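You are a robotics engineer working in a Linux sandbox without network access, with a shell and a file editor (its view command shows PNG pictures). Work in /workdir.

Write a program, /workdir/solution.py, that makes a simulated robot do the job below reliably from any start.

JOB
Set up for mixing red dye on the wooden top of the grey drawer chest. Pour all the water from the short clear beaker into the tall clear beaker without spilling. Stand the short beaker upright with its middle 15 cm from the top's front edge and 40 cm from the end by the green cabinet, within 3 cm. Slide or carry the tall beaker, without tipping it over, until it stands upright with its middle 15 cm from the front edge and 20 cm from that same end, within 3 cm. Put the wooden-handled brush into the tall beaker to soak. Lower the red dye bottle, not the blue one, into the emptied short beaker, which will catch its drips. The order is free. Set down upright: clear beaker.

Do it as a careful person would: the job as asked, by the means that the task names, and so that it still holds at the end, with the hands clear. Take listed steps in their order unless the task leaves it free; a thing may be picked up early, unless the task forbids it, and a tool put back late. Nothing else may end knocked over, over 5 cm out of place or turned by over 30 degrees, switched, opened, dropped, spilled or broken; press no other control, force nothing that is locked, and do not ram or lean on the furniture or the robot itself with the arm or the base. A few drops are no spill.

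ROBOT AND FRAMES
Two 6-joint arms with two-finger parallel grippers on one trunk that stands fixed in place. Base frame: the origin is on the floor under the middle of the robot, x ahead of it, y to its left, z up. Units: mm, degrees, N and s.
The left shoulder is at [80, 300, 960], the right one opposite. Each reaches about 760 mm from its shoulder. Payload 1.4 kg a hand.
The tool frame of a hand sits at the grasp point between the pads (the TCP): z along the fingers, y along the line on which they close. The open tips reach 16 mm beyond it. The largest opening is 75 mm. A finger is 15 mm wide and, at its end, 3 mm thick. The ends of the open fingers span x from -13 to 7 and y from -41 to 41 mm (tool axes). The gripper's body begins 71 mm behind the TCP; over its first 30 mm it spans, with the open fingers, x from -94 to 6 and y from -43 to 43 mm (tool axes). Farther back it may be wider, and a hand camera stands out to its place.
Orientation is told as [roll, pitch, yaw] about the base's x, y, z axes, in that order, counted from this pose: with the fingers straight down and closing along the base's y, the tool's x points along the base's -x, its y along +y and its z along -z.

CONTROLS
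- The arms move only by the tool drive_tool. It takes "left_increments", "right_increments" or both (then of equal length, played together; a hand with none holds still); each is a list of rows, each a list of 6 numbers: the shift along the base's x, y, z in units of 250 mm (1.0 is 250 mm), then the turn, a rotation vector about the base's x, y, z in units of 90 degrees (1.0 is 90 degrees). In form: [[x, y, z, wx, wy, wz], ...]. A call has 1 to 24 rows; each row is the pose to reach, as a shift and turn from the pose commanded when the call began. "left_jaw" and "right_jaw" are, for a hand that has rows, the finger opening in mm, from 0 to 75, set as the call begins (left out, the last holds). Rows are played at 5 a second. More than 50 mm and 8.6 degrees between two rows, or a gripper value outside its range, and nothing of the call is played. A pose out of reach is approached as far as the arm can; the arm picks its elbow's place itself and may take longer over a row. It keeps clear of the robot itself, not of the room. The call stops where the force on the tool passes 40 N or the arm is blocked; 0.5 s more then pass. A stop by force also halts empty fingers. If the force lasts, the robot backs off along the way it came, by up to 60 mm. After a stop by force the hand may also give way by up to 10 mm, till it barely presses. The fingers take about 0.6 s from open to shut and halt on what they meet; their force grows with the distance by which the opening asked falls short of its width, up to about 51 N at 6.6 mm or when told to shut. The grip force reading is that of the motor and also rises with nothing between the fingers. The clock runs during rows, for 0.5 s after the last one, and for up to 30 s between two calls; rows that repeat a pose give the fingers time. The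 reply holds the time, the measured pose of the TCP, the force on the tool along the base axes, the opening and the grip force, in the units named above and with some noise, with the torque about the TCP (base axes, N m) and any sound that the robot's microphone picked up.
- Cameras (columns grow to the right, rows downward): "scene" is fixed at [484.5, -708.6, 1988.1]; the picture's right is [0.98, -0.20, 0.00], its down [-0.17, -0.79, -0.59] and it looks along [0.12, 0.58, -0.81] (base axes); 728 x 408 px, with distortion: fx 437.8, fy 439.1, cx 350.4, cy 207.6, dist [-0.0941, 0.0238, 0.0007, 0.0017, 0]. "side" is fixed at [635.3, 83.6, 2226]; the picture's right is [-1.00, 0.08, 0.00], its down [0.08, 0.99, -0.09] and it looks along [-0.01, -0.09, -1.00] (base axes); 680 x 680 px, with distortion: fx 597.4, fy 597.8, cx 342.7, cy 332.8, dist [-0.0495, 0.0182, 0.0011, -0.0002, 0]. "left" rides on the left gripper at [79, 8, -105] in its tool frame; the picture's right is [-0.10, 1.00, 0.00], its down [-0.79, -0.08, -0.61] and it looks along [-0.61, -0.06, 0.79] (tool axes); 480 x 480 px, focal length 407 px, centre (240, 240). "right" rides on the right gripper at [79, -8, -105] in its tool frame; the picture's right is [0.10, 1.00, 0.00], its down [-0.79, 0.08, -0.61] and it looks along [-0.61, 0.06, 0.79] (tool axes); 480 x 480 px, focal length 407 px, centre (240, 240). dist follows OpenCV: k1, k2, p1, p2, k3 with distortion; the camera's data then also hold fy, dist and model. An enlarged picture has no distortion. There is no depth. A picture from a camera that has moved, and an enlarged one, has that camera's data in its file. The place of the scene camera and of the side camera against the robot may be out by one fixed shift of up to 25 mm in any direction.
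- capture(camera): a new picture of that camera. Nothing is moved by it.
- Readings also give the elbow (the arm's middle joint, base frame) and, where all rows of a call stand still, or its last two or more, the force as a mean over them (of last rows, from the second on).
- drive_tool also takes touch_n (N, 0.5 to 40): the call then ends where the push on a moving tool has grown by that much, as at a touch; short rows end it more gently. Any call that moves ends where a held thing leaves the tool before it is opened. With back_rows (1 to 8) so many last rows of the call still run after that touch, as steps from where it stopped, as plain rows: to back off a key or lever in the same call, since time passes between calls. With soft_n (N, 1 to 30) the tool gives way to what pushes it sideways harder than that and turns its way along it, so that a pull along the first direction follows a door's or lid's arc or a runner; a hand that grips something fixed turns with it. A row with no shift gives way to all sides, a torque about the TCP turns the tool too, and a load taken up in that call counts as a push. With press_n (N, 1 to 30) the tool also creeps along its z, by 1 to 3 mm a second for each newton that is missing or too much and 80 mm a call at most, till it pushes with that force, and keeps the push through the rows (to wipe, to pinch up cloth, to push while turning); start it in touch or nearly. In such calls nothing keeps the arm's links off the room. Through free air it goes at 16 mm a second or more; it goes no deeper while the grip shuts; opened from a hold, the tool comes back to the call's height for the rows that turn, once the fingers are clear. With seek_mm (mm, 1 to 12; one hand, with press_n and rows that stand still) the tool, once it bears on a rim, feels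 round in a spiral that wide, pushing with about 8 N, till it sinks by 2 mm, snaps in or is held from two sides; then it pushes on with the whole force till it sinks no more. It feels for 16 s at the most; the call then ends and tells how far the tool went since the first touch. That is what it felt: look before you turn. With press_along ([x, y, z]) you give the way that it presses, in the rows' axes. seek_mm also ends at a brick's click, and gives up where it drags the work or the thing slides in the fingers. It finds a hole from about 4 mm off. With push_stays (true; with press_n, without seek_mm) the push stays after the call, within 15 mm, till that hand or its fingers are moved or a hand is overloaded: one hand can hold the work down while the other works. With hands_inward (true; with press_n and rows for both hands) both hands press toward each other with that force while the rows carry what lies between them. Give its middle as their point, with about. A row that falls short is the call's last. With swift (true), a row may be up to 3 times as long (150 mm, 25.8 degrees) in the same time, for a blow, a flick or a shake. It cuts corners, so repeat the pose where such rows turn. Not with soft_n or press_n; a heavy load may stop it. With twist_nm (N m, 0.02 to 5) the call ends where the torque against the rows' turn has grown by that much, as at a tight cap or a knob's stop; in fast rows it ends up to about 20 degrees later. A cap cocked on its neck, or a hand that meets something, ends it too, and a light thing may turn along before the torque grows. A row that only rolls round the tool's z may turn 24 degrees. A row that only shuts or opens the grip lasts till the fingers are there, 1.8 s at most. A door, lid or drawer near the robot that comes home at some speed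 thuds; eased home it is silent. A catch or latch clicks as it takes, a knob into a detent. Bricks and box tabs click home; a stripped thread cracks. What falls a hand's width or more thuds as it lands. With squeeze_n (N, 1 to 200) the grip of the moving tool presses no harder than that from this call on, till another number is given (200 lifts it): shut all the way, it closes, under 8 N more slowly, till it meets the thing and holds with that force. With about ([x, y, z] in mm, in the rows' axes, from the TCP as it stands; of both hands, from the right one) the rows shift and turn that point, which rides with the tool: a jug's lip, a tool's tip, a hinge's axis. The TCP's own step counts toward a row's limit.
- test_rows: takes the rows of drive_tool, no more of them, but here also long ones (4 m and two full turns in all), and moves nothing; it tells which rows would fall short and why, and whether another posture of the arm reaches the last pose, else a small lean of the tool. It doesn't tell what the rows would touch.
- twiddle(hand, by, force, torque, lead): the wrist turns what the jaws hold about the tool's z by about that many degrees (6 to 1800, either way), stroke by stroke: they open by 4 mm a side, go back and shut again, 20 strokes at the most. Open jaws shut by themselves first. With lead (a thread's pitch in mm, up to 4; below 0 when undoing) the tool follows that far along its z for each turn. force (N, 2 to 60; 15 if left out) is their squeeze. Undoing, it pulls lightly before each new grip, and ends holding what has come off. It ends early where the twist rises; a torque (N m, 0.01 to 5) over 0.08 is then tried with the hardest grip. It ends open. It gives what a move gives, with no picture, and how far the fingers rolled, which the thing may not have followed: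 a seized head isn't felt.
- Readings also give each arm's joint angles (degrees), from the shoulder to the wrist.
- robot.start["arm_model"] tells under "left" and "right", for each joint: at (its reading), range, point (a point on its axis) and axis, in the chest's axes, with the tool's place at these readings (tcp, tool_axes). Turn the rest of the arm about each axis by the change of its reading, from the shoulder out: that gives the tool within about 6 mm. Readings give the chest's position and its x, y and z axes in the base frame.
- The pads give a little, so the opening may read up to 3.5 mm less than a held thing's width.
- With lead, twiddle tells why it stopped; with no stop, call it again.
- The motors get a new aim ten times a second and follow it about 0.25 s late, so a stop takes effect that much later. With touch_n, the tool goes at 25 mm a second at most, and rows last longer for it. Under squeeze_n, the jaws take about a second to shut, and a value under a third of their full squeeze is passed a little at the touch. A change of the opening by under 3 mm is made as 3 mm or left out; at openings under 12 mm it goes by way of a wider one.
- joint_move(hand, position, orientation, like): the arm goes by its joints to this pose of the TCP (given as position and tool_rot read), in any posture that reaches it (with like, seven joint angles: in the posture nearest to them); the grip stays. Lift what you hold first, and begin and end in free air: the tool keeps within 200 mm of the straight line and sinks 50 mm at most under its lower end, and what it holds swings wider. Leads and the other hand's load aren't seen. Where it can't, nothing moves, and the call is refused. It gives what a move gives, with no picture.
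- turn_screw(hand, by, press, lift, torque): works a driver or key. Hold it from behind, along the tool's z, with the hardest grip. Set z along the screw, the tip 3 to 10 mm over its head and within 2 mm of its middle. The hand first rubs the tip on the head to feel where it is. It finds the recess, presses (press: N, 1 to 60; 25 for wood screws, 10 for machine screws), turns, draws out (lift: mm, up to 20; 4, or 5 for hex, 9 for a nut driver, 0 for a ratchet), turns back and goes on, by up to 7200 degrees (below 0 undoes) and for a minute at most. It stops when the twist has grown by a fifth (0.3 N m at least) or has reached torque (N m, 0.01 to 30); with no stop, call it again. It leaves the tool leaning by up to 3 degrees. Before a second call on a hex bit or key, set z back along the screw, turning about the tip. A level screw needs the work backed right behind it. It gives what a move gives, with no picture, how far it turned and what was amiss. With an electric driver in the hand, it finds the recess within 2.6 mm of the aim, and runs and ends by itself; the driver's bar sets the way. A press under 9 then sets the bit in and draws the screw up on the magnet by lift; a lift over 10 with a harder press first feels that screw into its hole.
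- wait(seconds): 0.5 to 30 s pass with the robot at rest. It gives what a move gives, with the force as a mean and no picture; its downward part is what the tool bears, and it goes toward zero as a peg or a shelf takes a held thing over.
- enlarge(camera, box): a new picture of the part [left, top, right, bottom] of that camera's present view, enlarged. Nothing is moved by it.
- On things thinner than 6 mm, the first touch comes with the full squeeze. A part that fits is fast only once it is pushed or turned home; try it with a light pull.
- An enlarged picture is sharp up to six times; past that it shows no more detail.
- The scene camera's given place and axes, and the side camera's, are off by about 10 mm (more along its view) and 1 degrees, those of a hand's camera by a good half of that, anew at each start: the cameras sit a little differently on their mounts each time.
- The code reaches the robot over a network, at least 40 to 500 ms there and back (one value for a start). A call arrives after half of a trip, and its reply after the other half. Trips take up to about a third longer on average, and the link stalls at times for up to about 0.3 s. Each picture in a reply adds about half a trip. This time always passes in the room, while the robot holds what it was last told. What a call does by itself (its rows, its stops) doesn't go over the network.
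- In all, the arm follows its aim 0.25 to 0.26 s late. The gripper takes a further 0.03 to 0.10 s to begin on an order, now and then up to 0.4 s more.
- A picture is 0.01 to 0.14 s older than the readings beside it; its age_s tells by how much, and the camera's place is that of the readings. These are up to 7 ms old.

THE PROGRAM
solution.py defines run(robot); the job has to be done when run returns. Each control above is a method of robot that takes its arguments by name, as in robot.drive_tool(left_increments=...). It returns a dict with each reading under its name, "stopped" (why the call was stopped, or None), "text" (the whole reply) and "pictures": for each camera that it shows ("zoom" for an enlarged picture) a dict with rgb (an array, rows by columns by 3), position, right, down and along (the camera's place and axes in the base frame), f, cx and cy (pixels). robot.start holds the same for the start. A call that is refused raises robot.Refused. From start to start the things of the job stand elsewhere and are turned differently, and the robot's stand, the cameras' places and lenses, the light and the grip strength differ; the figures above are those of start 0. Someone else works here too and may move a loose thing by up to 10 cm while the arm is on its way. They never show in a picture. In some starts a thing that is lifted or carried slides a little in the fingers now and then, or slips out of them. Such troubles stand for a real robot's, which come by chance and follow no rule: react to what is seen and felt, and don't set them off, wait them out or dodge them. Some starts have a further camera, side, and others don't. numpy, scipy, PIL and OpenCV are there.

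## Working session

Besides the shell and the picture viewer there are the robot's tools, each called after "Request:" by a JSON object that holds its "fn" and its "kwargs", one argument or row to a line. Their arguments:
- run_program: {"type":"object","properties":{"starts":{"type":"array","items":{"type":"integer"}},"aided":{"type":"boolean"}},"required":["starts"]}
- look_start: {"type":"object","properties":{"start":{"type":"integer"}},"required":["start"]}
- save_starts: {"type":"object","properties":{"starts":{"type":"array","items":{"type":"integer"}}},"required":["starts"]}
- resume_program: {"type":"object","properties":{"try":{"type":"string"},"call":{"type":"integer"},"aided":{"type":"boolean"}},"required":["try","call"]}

Start 0 reads:
clock: 0.0
left_position: [306.0, 299.2, 1033.2]
left_tool_rot: [-0.3, -0.2, -0.3]
left_force: [-1.2, -0.2, -0.5]
left_wrist_torque: [-0.02, 0.0, -0.01]
left_gripper_width: 75.0
left_grasp_force: 0.1
left_joint angles: [0.1, 4.8, 0.0, 87.4, 87.6, 89.7, -0.2]
left_elbow: [102.0, 300.1, 1223.1]
right_position: [236.6, -462.7, 1034.5]
right_tool_rot: [-0.4, 0.0, -0.3]
right_force: [-0.2, 0.2, -1.0]
right_wrist_torque: [-0.01, 0.01, -0.01]
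right_gripper_width: 75.0
right_grasp_force: 0.0
right_joint angles: [-36.2, 1.3, 0.0, 90.8, 87.6, 90.4, -35.9]
right_elbow: [81.2, -314.8, 1224.1]
chest position: [-0.1, -0.1, 960.0]
chest axes: [[1.0, 0.0, 0.0], [0.0, 1.0, 0.0], [0.0, 0.0, 1.0]]
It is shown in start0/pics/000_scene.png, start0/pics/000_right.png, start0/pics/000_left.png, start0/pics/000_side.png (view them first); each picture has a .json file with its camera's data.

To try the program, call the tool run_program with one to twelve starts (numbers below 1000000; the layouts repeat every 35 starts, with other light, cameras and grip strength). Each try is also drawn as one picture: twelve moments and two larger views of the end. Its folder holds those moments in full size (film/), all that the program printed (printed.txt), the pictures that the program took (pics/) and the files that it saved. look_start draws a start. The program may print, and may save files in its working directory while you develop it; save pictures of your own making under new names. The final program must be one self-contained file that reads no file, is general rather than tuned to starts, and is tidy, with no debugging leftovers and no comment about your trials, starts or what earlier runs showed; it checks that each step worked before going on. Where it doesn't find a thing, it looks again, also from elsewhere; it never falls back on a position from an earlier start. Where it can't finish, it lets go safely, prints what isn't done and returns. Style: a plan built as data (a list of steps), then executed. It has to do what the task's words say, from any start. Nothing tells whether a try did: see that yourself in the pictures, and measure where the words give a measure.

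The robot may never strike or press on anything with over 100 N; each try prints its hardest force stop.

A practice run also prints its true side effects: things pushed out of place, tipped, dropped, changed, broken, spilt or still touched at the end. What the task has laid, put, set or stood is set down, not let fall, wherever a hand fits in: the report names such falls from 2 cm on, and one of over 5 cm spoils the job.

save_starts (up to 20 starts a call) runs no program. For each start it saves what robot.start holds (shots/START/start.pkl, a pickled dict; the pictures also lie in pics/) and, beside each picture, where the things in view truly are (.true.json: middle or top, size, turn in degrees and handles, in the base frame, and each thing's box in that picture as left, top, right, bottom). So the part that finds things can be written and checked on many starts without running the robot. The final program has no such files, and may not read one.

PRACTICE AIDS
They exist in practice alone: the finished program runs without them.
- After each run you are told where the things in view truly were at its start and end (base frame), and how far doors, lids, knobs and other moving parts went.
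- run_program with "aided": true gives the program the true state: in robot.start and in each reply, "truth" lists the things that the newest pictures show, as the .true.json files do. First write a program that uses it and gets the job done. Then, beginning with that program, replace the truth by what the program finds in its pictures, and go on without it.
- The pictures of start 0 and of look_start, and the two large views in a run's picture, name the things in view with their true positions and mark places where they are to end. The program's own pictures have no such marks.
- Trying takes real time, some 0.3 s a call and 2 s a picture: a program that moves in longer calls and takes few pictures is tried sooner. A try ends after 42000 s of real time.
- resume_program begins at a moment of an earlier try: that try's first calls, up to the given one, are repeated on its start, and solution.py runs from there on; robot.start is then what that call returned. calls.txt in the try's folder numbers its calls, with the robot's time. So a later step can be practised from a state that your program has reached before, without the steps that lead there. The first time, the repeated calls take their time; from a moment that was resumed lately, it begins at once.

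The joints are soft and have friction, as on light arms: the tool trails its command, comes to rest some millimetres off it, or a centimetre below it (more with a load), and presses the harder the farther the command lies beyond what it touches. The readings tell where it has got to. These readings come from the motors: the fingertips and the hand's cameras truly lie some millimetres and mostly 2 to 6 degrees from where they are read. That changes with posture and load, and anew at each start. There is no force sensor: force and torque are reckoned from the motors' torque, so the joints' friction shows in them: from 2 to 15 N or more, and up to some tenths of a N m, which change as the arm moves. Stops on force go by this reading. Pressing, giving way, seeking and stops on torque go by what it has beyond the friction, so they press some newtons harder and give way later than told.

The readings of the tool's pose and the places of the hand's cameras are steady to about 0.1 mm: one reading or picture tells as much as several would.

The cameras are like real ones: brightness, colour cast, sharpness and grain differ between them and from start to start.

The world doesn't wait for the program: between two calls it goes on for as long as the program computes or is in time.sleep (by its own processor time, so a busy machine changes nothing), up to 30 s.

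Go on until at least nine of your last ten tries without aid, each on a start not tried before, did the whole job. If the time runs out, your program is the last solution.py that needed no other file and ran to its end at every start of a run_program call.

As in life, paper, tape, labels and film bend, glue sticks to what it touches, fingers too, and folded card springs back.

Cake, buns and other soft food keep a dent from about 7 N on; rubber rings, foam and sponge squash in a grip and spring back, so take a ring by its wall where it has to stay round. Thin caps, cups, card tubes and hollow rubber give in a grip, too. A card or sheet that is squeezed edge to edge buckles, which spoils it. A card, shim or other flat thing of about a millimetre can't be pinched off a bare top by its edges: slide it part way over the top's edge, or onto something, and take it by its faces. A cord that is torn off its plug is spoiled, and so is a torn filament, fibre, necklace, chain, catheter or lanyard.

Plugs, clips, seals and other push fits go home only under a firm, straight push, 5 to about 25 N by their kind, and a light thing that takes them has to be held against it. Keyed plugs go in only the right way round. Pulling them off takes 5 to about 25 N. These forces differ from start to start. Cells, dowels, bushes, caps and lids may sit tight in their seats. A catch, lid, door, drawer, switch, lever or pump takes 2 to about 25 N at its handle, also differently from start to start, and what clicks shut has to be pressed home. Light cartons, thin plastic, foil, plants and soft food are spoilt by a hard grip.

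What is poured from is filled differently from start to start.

```bash
cd /workdir; ls -laR . | head -50; cat start0/pics/*.json; nproc; free -g; python3 -c "import cv2, scipy, numpy; print(cv2.__version__, scipy.__version__, numpy.__version__)"; pip list 2>/dev/null
```

```text
.:
total 16
drwxr-xr-x  4 agent agent 4096 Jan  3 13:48 .
drwxr-xr-x 22 root  root  4096 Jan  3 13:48 ..
drwxr-xr-x  2 agent agent 4096 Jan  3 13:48 pics
drwxr-xr-x  3 agent agent 4096 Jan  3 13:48 start0

./pics:
total 8
drwxr-xr-x 2 agent agent 4096 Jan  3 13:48 .
drwxr-xr-x 4 agent agent 4096 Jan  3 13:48 ..

./start0:
total 12
drwxr-xr-x 3 agent agent 4096 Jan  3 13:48 .
drwxr-xr-x 4 agent agent 4096 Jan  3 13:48 ..
drwxr-xr-x 2 agent agent 4096 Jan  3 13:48 pics

./start0/pics:
total 1480
drwxr-xr-x 2 agent agent   4096 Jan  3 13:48 .
drwxr-xr-x 3 agent agent   4096 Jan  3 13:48 ..
-rw-r--r-- 1 agent agent    198 Jan  1  1970 000_left.json
-rw-r--r-- 1 agent agent 279825 Jan  1  1970 000_left.png
-rw-r--r-- 1 agent agent    198 Jan  1  1970 000_right.json
-rw-r--r-- 1 agent agent 250893 Jan  1  1970 000_right.png
-rw-r--r-- 1 agent agent    275 Jan  1  1970 000_scene.json
-rw-r--r-- 1 agent agent 337191 Jan  1  1970 000_scene.png
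-rw-r--r-- 1 agent agent    273 Jan  1  1970 000_side.json
-rw-r--r-- 1 agent agent 612713 Jan  1  1970 000_side.png
{"position": [226.1, 306.7, 1137.0], "right": [0.1037, 0.9946, -0.0044], "down": [0.7849, -0.0791, 0.6145], "along": [0.6108, -0.0672, -0.7889], "f": 407.0, "cx": 240.0, "cy": 240.0, "age_s": 0.048}{"position": [157.8, -468.5, 1139.4], "right": [-0.0912, 0.9958, -0.0065], "down": [0.7886, 0.0762, 0.6102], "along": [0.6081, 0.0504, -0.7922], "f": 407.0, "cx": 240.0, "cy": 240.0, "age_s": 0.047}{"position": [484.5, -708.6, 1988.1], "right": [0.9788, -0.2048, 0.0], "down": [-0.1655, -0.7913, -0.5886], "along": [0.1205, 0.5761, -0.8084], "f": 437.8, "cx": 350.4, "cy": 207.6, "fy": 439.1, "dist": [-0.0941, 0.0238, 0.0007, 0.0017, 0], "model": "radial", "age_s": 0.088}{"position": [635.3, 83.6, 2226.0], "right": [-0.9965, 0.0835, 0.0], "down": [0.0832, 0.9927, -0.0875], "along": [-0.0073, -0.0872, -0.9962], "f": 597.4, "cx": 342.7, "cy": 332.8, "fy": 597.8, "dist": [-0.0495, 0.0182, 0.0011, -0.0002, 0], "model": "radial", "age_s": 0.11}2
               total        used        free      shared  buff/cache   available
Mem:               3           0           3           0           0           3
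Swap:              0           0           0
4.12.0 1.16.1 2.3.5
```

View /workdir/start0/pics/000_scene.png

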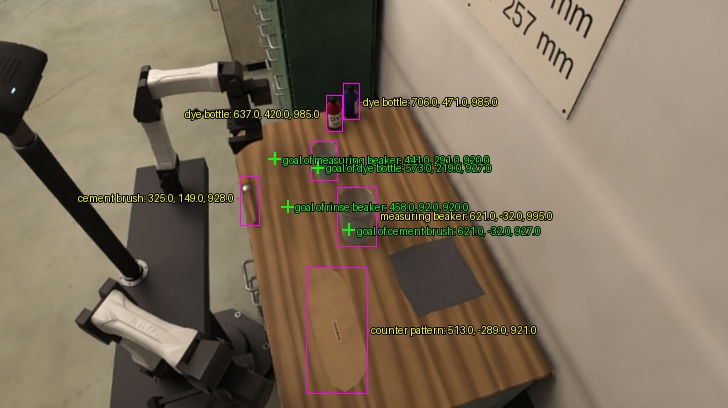

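View /workdir/start0/pics/000_side.png

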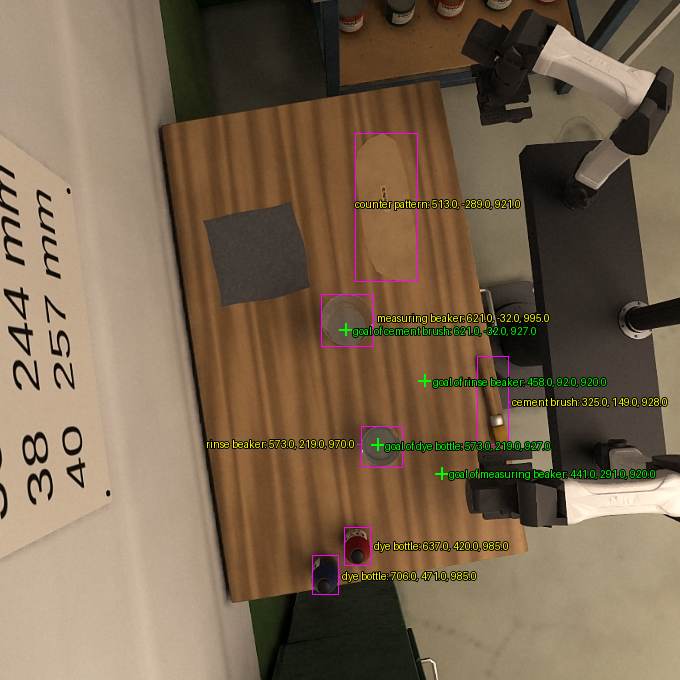

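View /workdir/start0/pics/000_left.png

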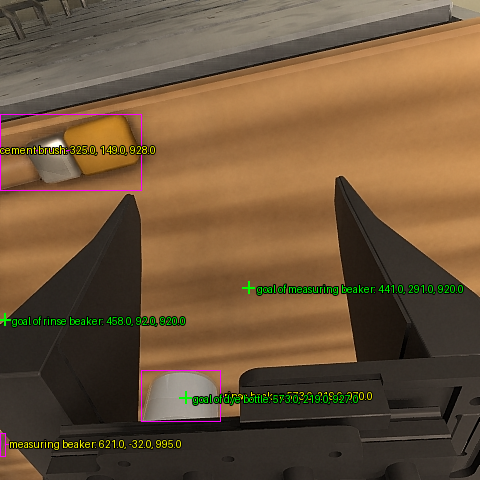

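View /workdir/start0/pics/000_right.png

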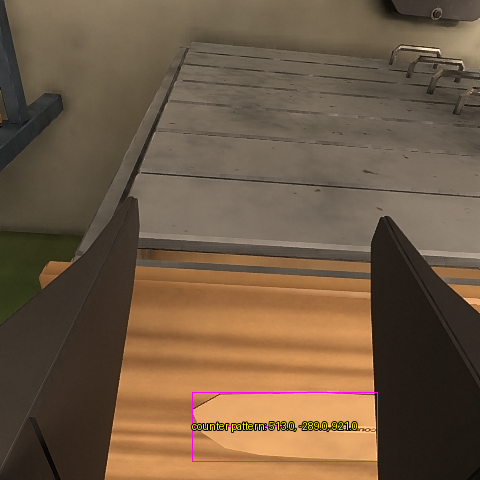

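Request:
{"fn": "save_starts", "kwargs": {
  "starts": [0,1,2,3,4,5,6,7,8,9,10,11,12,13,14,15,16,17,18,19]
}}

```text
shots/0: start.pkl, pics/000_scene.true.json, pics/000_right.true.json, pics/000_left.true.json, pics/000_side.true.json
shots/1: start.pkl, pics/000_scene.true.json, pics/000_right.true.json, pics/000_left.true.json, pics/000_side.true.json
shots/2: start.pkl, pics/000_scene.true.json, pics/000_right.true.json, pics/000_left.true.json, pics/000_side.true.json
shots/3: start.pkl, pics/000_scene.true.json, pics/000_right.true.json, pics/000_left.true.json, pics/000_side.true.json
shots/4: start.pkl, pics/000_scene.true.json, pics/000_right.true.json, pics/000_left.true.json, pics/000_side.true.json
shots/5: start.pkl, pics/000_scene.true.json, pics/000_right.true.json, pics/000_left.true.json, pics/000_side.true.json
shots/6: start.pkl, pics/000_scene.true.json, pics/000_right.true.json, pics/000_left.true.json, pics/000_side.true.json
shots/7: start.pkl, pics/000_scene.true.json, pics/000_right.true.json, pics/000_left.true.json, pics/000_side.true.json
shots/8: start.pkl, pics/000_scene.true.json, pics/000_right.true.json, pics/000_left.true.json, pics/000_side.true.json
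shots/9: start.pkl, pics/000_scene.true.json, pics/000_right.true.json, pics/000_left.true.json, pics/000_side.true.json
shots/10: start.pkl, pics/000_scene.true.json, pics/000_right.true.json, pics/000_left.true.json, pics/000_side.true.json
shots/11: start.pkl, pics/000_scene.true.json, pics/000_right.true.json, pics/000_left.true.json, pics/000_side.true.json
shots/12: start.pkl, pics/000_scene.true.json, pics/000_right.true.json, pics/000_left.true.json, pics/000_side.true.json
shots/13: start.pkl, pics/000_scene.true.json, pics/000_right.true.json, pics/000_left.true.json, pics/000_side.true.json
shots/14: start.pkl, pics/000_scene.true.json, pics/000_right.true.json, pics/000_left.true.json, pics/000_side.true.json
shots/15: start.pkl, pics/000_scene.true.json, pics/000_right.true.json, pics/000_left.true.json, pics/000_side.true.json
shots/16: start.pkl, pics/000_scene.true.json, pics/000_right.true.json, pics/000_left.true.json, pics/000_side.true.json
shots/17: start.pkl, pics/000_scene.true.json, pics/000_right.true.json, pics/000_left.true.json, pics/000_side.true.json
shots/18: start.pkl, pics/000_scene.true.json, pics/000_right.true.json, pics/000_left.true.json, pics/000_side.true.json
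shots/19: start.pkl, pics/000_scene.true.json, pics/000_right.true.json, pics/000_left.true.json, pics/000_side.true.json
```

Request:
{"fn": "save_starts", "kwargs": {
  "starts": [20,21,22,23,24,25,26,27,28,29,30,31,32,33,34,35,36,37,38,39]
}}

```text
shots/20: start.pkl, pics/000_scene.true.json, pics/000_right.true.json, pics/000_left.true.json, pics/000_side.true.json
shots/21: start.pkl, pics/000_scene.true.json, pics/000_right.true.json, pics/000_left.true.json, pics/000_side.true.json
shots/22: start.pkl, pics/000_scene.true.json, pics/000_right.true.json, pics/000_left.true.json, pics/000_side.true.json
shots/23: start.pkl, pics/000_scene.true.json, pics/000_right.true.json, pics/000_left.true.json, pics/000_side.true.json
shots/24: start.pkl, pics/000_scene.true.json, pics/000_right.true.json, pics/000_left.true.json, pics/000_side.true.json
shots/25: start.pkl, pics/000_scene.true.json, pics/000_right.true.json, pics/000_left.true.json, pics/000_side.true.json
shots/26: start.pkl, pics/000_scene.true.json, pics/000_right.true.json, pics/000_left.true.json, pics/000_side.true.json
shots/27: start.pkl, pics/000_scene.true.json, pics/000_right.true.json, pics/000_left.true.json, pics/000_side.true.json
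shots/28: start.pkl, pics/000_scene.true.json, pics/000_right.true.json, pics/000_left.true.json, pics/000_side.true.json
shots/29: start.pkl, pics/000_scene.true.json, pics/000_right.true.json, pics/000_left.true.json, pics/000_side.true.json
shots/30: start.pkl, pics/000_scene.true.json, pics/000_right.true.json, pics/000_left.true.json, pics/000_side.true.json
shots/31: start.pkl, pics/000_scene.true.json, pics/000_right.true.json, pics/000_left.true.json, pics/000_side.true.json
shots/32: start.pkl, pics/000_scene.true.json, pics/000_right.true.json, pics/000_left.true.json, pics/000_side.true.json
shots/33: start.pkl, pics/000_scene.true.json, pics/000_right.true.json, pics/000_left.true.json, pics/000_side.true.json
shots/34: start.pkl, pics/000_scene.true.json, pics/000_right.true.json, pics/000_left.true.json, pics/000_side.true.json
shots/35: start.pkl, pics/000_scene.true.json, pics/000_right.true.json, pics/000_left.true.json, pics/000_side.true.json
shots/36: start.pkl, pics/000_scene.true.json, pics/000_right.true.json, pics/000_left.true.json, pics/000_side.true.json
shots/37: start.pkl, pics/000_scene.true.json, pics/000_right.true.json, pics/000_left.true.json, pics/000_side.true.json
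shots/38: start.pkl, pics/000_scene.true.json, pics/000_right.true.json, pics/000_left.true.json, pics/000_side.true.json
shots/39: start.pkl, pics/000_scene.true.json, pics/000_right.true.json, pics/000_left.true.json, pics/000_side.true.json
```

```bash
cd /workdir; ls shots/0 shots/0/pics; cat shots/0/pics/000_side.true.json; echo; cat shots/0/pics/000_scene.true.json; python3 -c "
import pickle
d=pickle.load(open('shots/0/start.pkl','rb'))
for k,v in d.items():
    if k=='pictures':
        for c,p in v.items(): print(c,{a:(b if a!='rgb' else b.shape) for a,b in p.items()})
    else: print(k,':',v)
"
```

```text
shots/0:
pics
start.pkl

shots/0/pics:
000_left.json
000_left.png
000_left.true.json
000_right.json
000_right.png
000_right.true.json
000_scene.json
000_scene.png
000_scene.true.json
000_side.json
000_side.png
000_side.true.json
{"time_s": 0.0, "things": [{"name": "rinse beaker", "centre": [573.0, 219.0, 970.0], "size": [80.0, 78.0, 100.0], "yaw": -4.0, "tilt": 0, "foot_top_z": [920.0, 1020.0], "box": [361, 426, 402, 467]}, {"name": "measuring beaker", "centre": [621.0, -32.0, 995.0], "size": [100.0, 98.0, 150.0], "yaw": -148.0, "tilt": 0, "foot_top_z": [920.0, 1070.0], "box": [321, 294, 373, 346]}, {"name": "pattern chest top", "top": [639.0, -23.0, 920.0], "size": [1000.0, 580.0], "yaw": -85.0}, {"name": "cement brush", "centre": [325.0, 149.0, 928.0], "size": [188.0, 28.0, 16.0], "yaw": 98.0, "tilt": 0, "foot_top_z": [920.0, 936.0], "box": [477, 356, 508, 444]}, {"name": "dye bottle", "centre": [637.0, 420.0, 985.0], "size": [52.0, 51.0, 130.0], "yaw": 20.0, "tilt": 0, "foot_top_z": [920.0, 1050.0], "box": [344, 527, 370, 565]}, {"name": "counter pattern", "centre": [513.0, -289.0, 921.0], "size": [341.0, 115.0, 1.0], "yaw": -85.0, "tilt": 0, "foot_top_z":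 [920.0, 921.0], "box": [355, 133, 417, 281]}, {"name": "dye bottle", "centre": [706.0, 471.0, 985.0], "size": [52.0, 51.0, 130.0], "yaw": 95.0, "tilt": 0, "foot_top_z": [920.0, 1050.0], "box": [312, 555, 338, 594]}]}
{"time_s": 0.0, "things": [{"name": "rinse beaker", "centre": [573.0, 219.0, 970.0], "size": [80.0, 78.0, 100.0], "yaw": -4.0, "tilt": 0, "foot_top_z": [920.0, 1020.0], "box": [311, 141, 337, 180]}, {"name": "measuring beaker", "centre": [621.0, -32.0, 995.0], "size": [100.0, 98.0, 150.0], "yaw": -148.0, "tilt": 0, "foot_top_z": [920.0, 1070.0], "box": [337, 187, 376, 246]}, {"name": "pattern chest top", "top": [639.0, -23.0, 920.0], "size": [1000.0, 580.0], "yaw": -85.0}, {"name": "cement brush", "centre": [325.0, 149.0, 928.0], "size": [188.0, 28.0, 16.0], "yaw": 98.0, "tilt": 0, "foot_top_z": [920.0, 936.0], "box": [240, 176, 259, 225]}, {"name": "dye bottle", "centre": [637.0, 420.0, 985.0], "size": [52.0, 51.0, 130.0], "yaw": 20.0, "tilt": 0, "foot_top_z": [920.0, 1050.0], "box": [326, 95, 342, 131]}, {"name": "counter pattern", "centre": [513.0, -289.0, 921.0], "size": [341.0, 115.0, 1.0], "yaw": -85.0, "tilt": 0, "foot_top_z": [920.0, 921.0], "box": [306, 267, 367, 393]}, {"name": "dye bottle", "centre": [706.0, 471.0, 985.0], "size": [52.0, 51.0, 130.0], "yaw": 95.0, "tilt": 0, "foot_top_z": [920.0, 1050.0], "box": [343, 83, 359, 119]}]}stopped : None
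text : clock: 0.0
left_position: [306.0, 299.2, 1033.2]
left_tool_rot: [-0.3, -0.2, -0.3]
left_force: [-1.2, -0.2, -0.5]
left_wrist_torque: [-0.02, 0.0, -0.01]
left_gripper_width: 75.0
left_grasp_force: 0.1
left_joint angles: [0.1, 4.8, 0.0, 87.4, 87.6, 89.7, -0.2]
left_elbow: [102.0, 300.1, 1223.1]
right_position: [236.6, -462.7, 1034.5]
right_tool_rot: [-0.4, 0.0, -0.3]
right_force: [-0.2, 0.2, -1.0]
right_wrist_torque: [-0.01, 0.01, -0.01]
right_gripper_width: 75.0
right_grasp_force: 0.0
right_joint angles: [-36.2, 1.3, 0.0, 90.8, 87.6, 90.4, -35.9]
right_elbow: [81.2, -314.8, 1224.1]
chest position: [-0.1, -0.1, 960.0]
chest axes: [[1.0, 0.0, 0.0], [0.0, 1.0, 0.0], [0.0, 0.0, 1.0]]
clock : 0.0
left_position : [306.0, 299.2, 1033.2]
left_tool_rot : [-0.3, -0.2, -0.3]
left_force : [-1.2, -0.2, -0.5]
left_wrist_torque : [-0.02, 0.0, -0.01]
left_gripper_width : 75.0
left_grasp_force : 0.1
left_joint angles : [0.1, 4.8, 0.0, 87.4, 87.6, 89.7, -0.2]
left_elbow : [102.0, 300.1, 1223.1]
right_position : [236.6, -462.7, 1034.5]
right_tool_rot : [-0.4, 0.0, -0.3]
right_force : [-0.2, 0.2, -1.0]
right_wrist_torque : [-0.01, 0.01, -0.01]
right_gripper_width : 75.0
right_grasp_force : 0.0
right_joint angles : [-36.2, 1.3, 0.0, 90.8, 87.6, 90.4, -35.9]
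right_elbow : [81.2, -314.8, 1224.1]
chest position : [-0.1, -0.1, 960.0]
chest axes : [[1.0, 0.0, 0.0], [0.0, 1.0, 0.0], [0.0, 0.0, 1.0]]
scene {'position': array([ 484.5, -708.6, 1988.1]), 'right': array([ 0.9788, -0.2048,  0.    ]), 'down': array([-0.1655, -0.7913, -0.5886]), 'along': array([ 0.1205,  0.5761, -0.8084]), 'f': 437.8, 'cx': 350.4, 'cy': 207.6, 'fy': 439.1, 'dist': array([-0.0941,  0.0238,  0.0007,  0.0017,  0.    ]), 'model': 'radial', 'age_s': 0.088, 'rgb': (408, 728, 3)}
right {'position': array([ 157.8, -468.5, 1139.4]), 'right': array([-0.0912,  0.9958, -0.0065]), 'down': array([0.7886, 0.0762, 0.6102]), 'along': array([ 0.6081,  0.0504, -0.7922]), 'f': 407.0, 'cx': 240.0, 'cy': 240.0, 'age_s': 0.047, 'rgb': (480, 480, 3)}
left {'position': array([ 226.1,  306.7, 1137. ]), 'right': array([ 0.1037,  0.9946, -0.0044]), 'down': array([ 0.7849, -0.0791,  0.6145]), 'along': array([ 0.6108, -0.0672, -0.7889]), 'f': 407.0, 'cx': 240.0, 'cy': 240.0, 'age_s': 0.048, 'rgb': (480, 480, 3)}
side {'position': array([ 635.3,   83.6, 2226. ]), 'right': array([-0.9965,  0.0835,  0.    ]), 'down': array([ 0.0832,  0.9927, -0.0875]), 'along': array([-0.0073, -0.0872, -0.9962]), 'f': 597.4, 'cx': 342.7, 'cy': 332.8, 'fy': 597.8, 'dist': array([-0.0495,  0.0182,  0.0011, -0.0002,  0.    ]), 'model': 'radial', 'age_s': 0.11, 'rgb': (680, 680, 3)}
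arm_model : {'left': {'at': [0.06, 4.79, 0.0, 87.43, 87.56, 89.68, -0.24], 'range': [[-148.0, 173.0], [-88.0, 118.0], [0.0, 0.0], [2.0, 175.0], [-88.0, 88.0], [2.0, 178.0], [-118.0, 118.0]], 'point': [[60.0, 300.0, -40.9], [80.0, 300.0, 0.0], [80.0, 300.0, 0.0], [102.1, 299.9, 263.1], [349.2, 299.7, 313.5], [389.0, 299.7, 239.7], [349.6, 299.5, 204.2]], 'axis': [[0.0, 0.0, -1.0], [0.001, 1.0, 0.0], [0.0, 0.0, 0.0], [0.001, 1.0, 0.0], [0.001, 1.0, 0.0], [1.0, -0.001, 0.0039], [-0.0038, 0.0055, 1.0]], 'slides': [False, False, False, False, False, False, False], 'tcp': [306.1, 299.0, 73.1], 'tool_axes': [[-1.0, 0.0052, -0.0039], [0.0052, 1.0, -0.0055], [0.0038, -0.0055, -1.0]]}, 'right': {'at': [-36.24, 1.33, 0.0, 90.8, 87.64, 90.37, -35.93], 'range': [[-148.0, 173.0], [-88.0, 118.0], [0.0, 0.0], [2.0, 175.0], [-88.0, 88.0], [2.0, 178.0], [-118.0, 118.0]], 'point': [[60.0, -300.0, -40.9], [76.1, -311.8, 0.0], [76.1, -311.8, 0.0], [81.1, -315.4, 263.9], [280.4, -461.5, 314.8], [312.4, -485.1, 240.9], [280.6, -462.0, 205.5]], 'axis': [[0.0, 0.0, 1.0], [0.5912, 0.8065, 0.0], [0.0, 0.0, 0.0], [0.5912, 0.8065, 0.0], [0.5912, 0.8065, 0.0], [-0.8065, 0.5912, -0.004], [-0.0006, -0.0076, -1.0]], 'slides': [False, False, False, False, False, False, False], 'tcp': [236.5, -462.7, 74.5], 'tool_axes': [[-1.0, 0.0054, 0.0005], [0.0054, 1.0, -0.0076], [-0.0006, -0.0076, -1.0]]}}
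```

```bash
cd /workdir; cat > /tmp/summ.py <<'E'
import pickle, json, numpy as np, glob
for s in range(40):
    d=pickle.load(open(f'shots/{s}/start.pkl','rb'))
    T={}
    for f in glob.glob(f'shots/{s}/pics/*.true.json'):
        for t in json.load(open(f))['things']:
            T[(t['name'],tuple(t.get('centre',t.get('top'))))]=t
    print('==',s,list(d['pictures']), 'L',d['left_position'],'R',d['right_position'], 'scene',d['pictures']['scene']['position'],d['pictures']['scene']['rgb'].shape)
    for k in sorted(T):
        t=T[k]
        if t['name'] in('counter pattern',): continue
        print('   ',t['name'],k[1],t['size'],t['yaw'])
E
python3 /tmp/summ.py
```

```text
== 0 ['scene', 'right', 'left', 'side'] L [306.0, 299.2, 1033.2] R [236.6, -462.7, 1034.5] scene [ 484.5 -708.6 1988.1] (408, 728, 3)
    cement brush (325.0, 149.0, 928.0) [188.0, 28.0, 16.0] 98.0
    dye bottle (637.0, 420.0, 985.0) [52.0, 51.0, 130.0] 20.0
    dye bottle (706.0, 471.0, 985.0) [52.0, 51.0, 130.0] 95.0
    measuring beaker (621.0, -32.0, 995.0) [100.0, 98.0, 150.0] -148.0
    pattern chest top (639.0, -23.0, 920.0) [1000.0, 580.0] -85.0
    rinse beaker (573.0, 219.0, 970.0) [80.0, 78.0, 100.0] -4.0
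== 1 ['scene', 'right', 'left', 'side'] L [306.8, 302.7, 884.9] R [306.0, -302.3, 884.1] scene [  89.7  499.6 1904.1] (408, 728, 3)
    cement brush (450.0, 185.0, 928.0) [188.0, 28.0, 16.0] 85.0
    dye bottle (657.0, 470.0, 985.0) [52.0, 51.0, 130.0] -13.0
    measuring beaker (695.0, -76.0, 995.0) [100.0, 98.0, 150.0] 89.0Traceback (most recent call last):
  File "/tmp/summ.py", line 12, in <module>
    print('   ',t['name'],k[1],t['size'],t['yaw'])
                               ~^^^^^^^^
KeyError: 'size'
```

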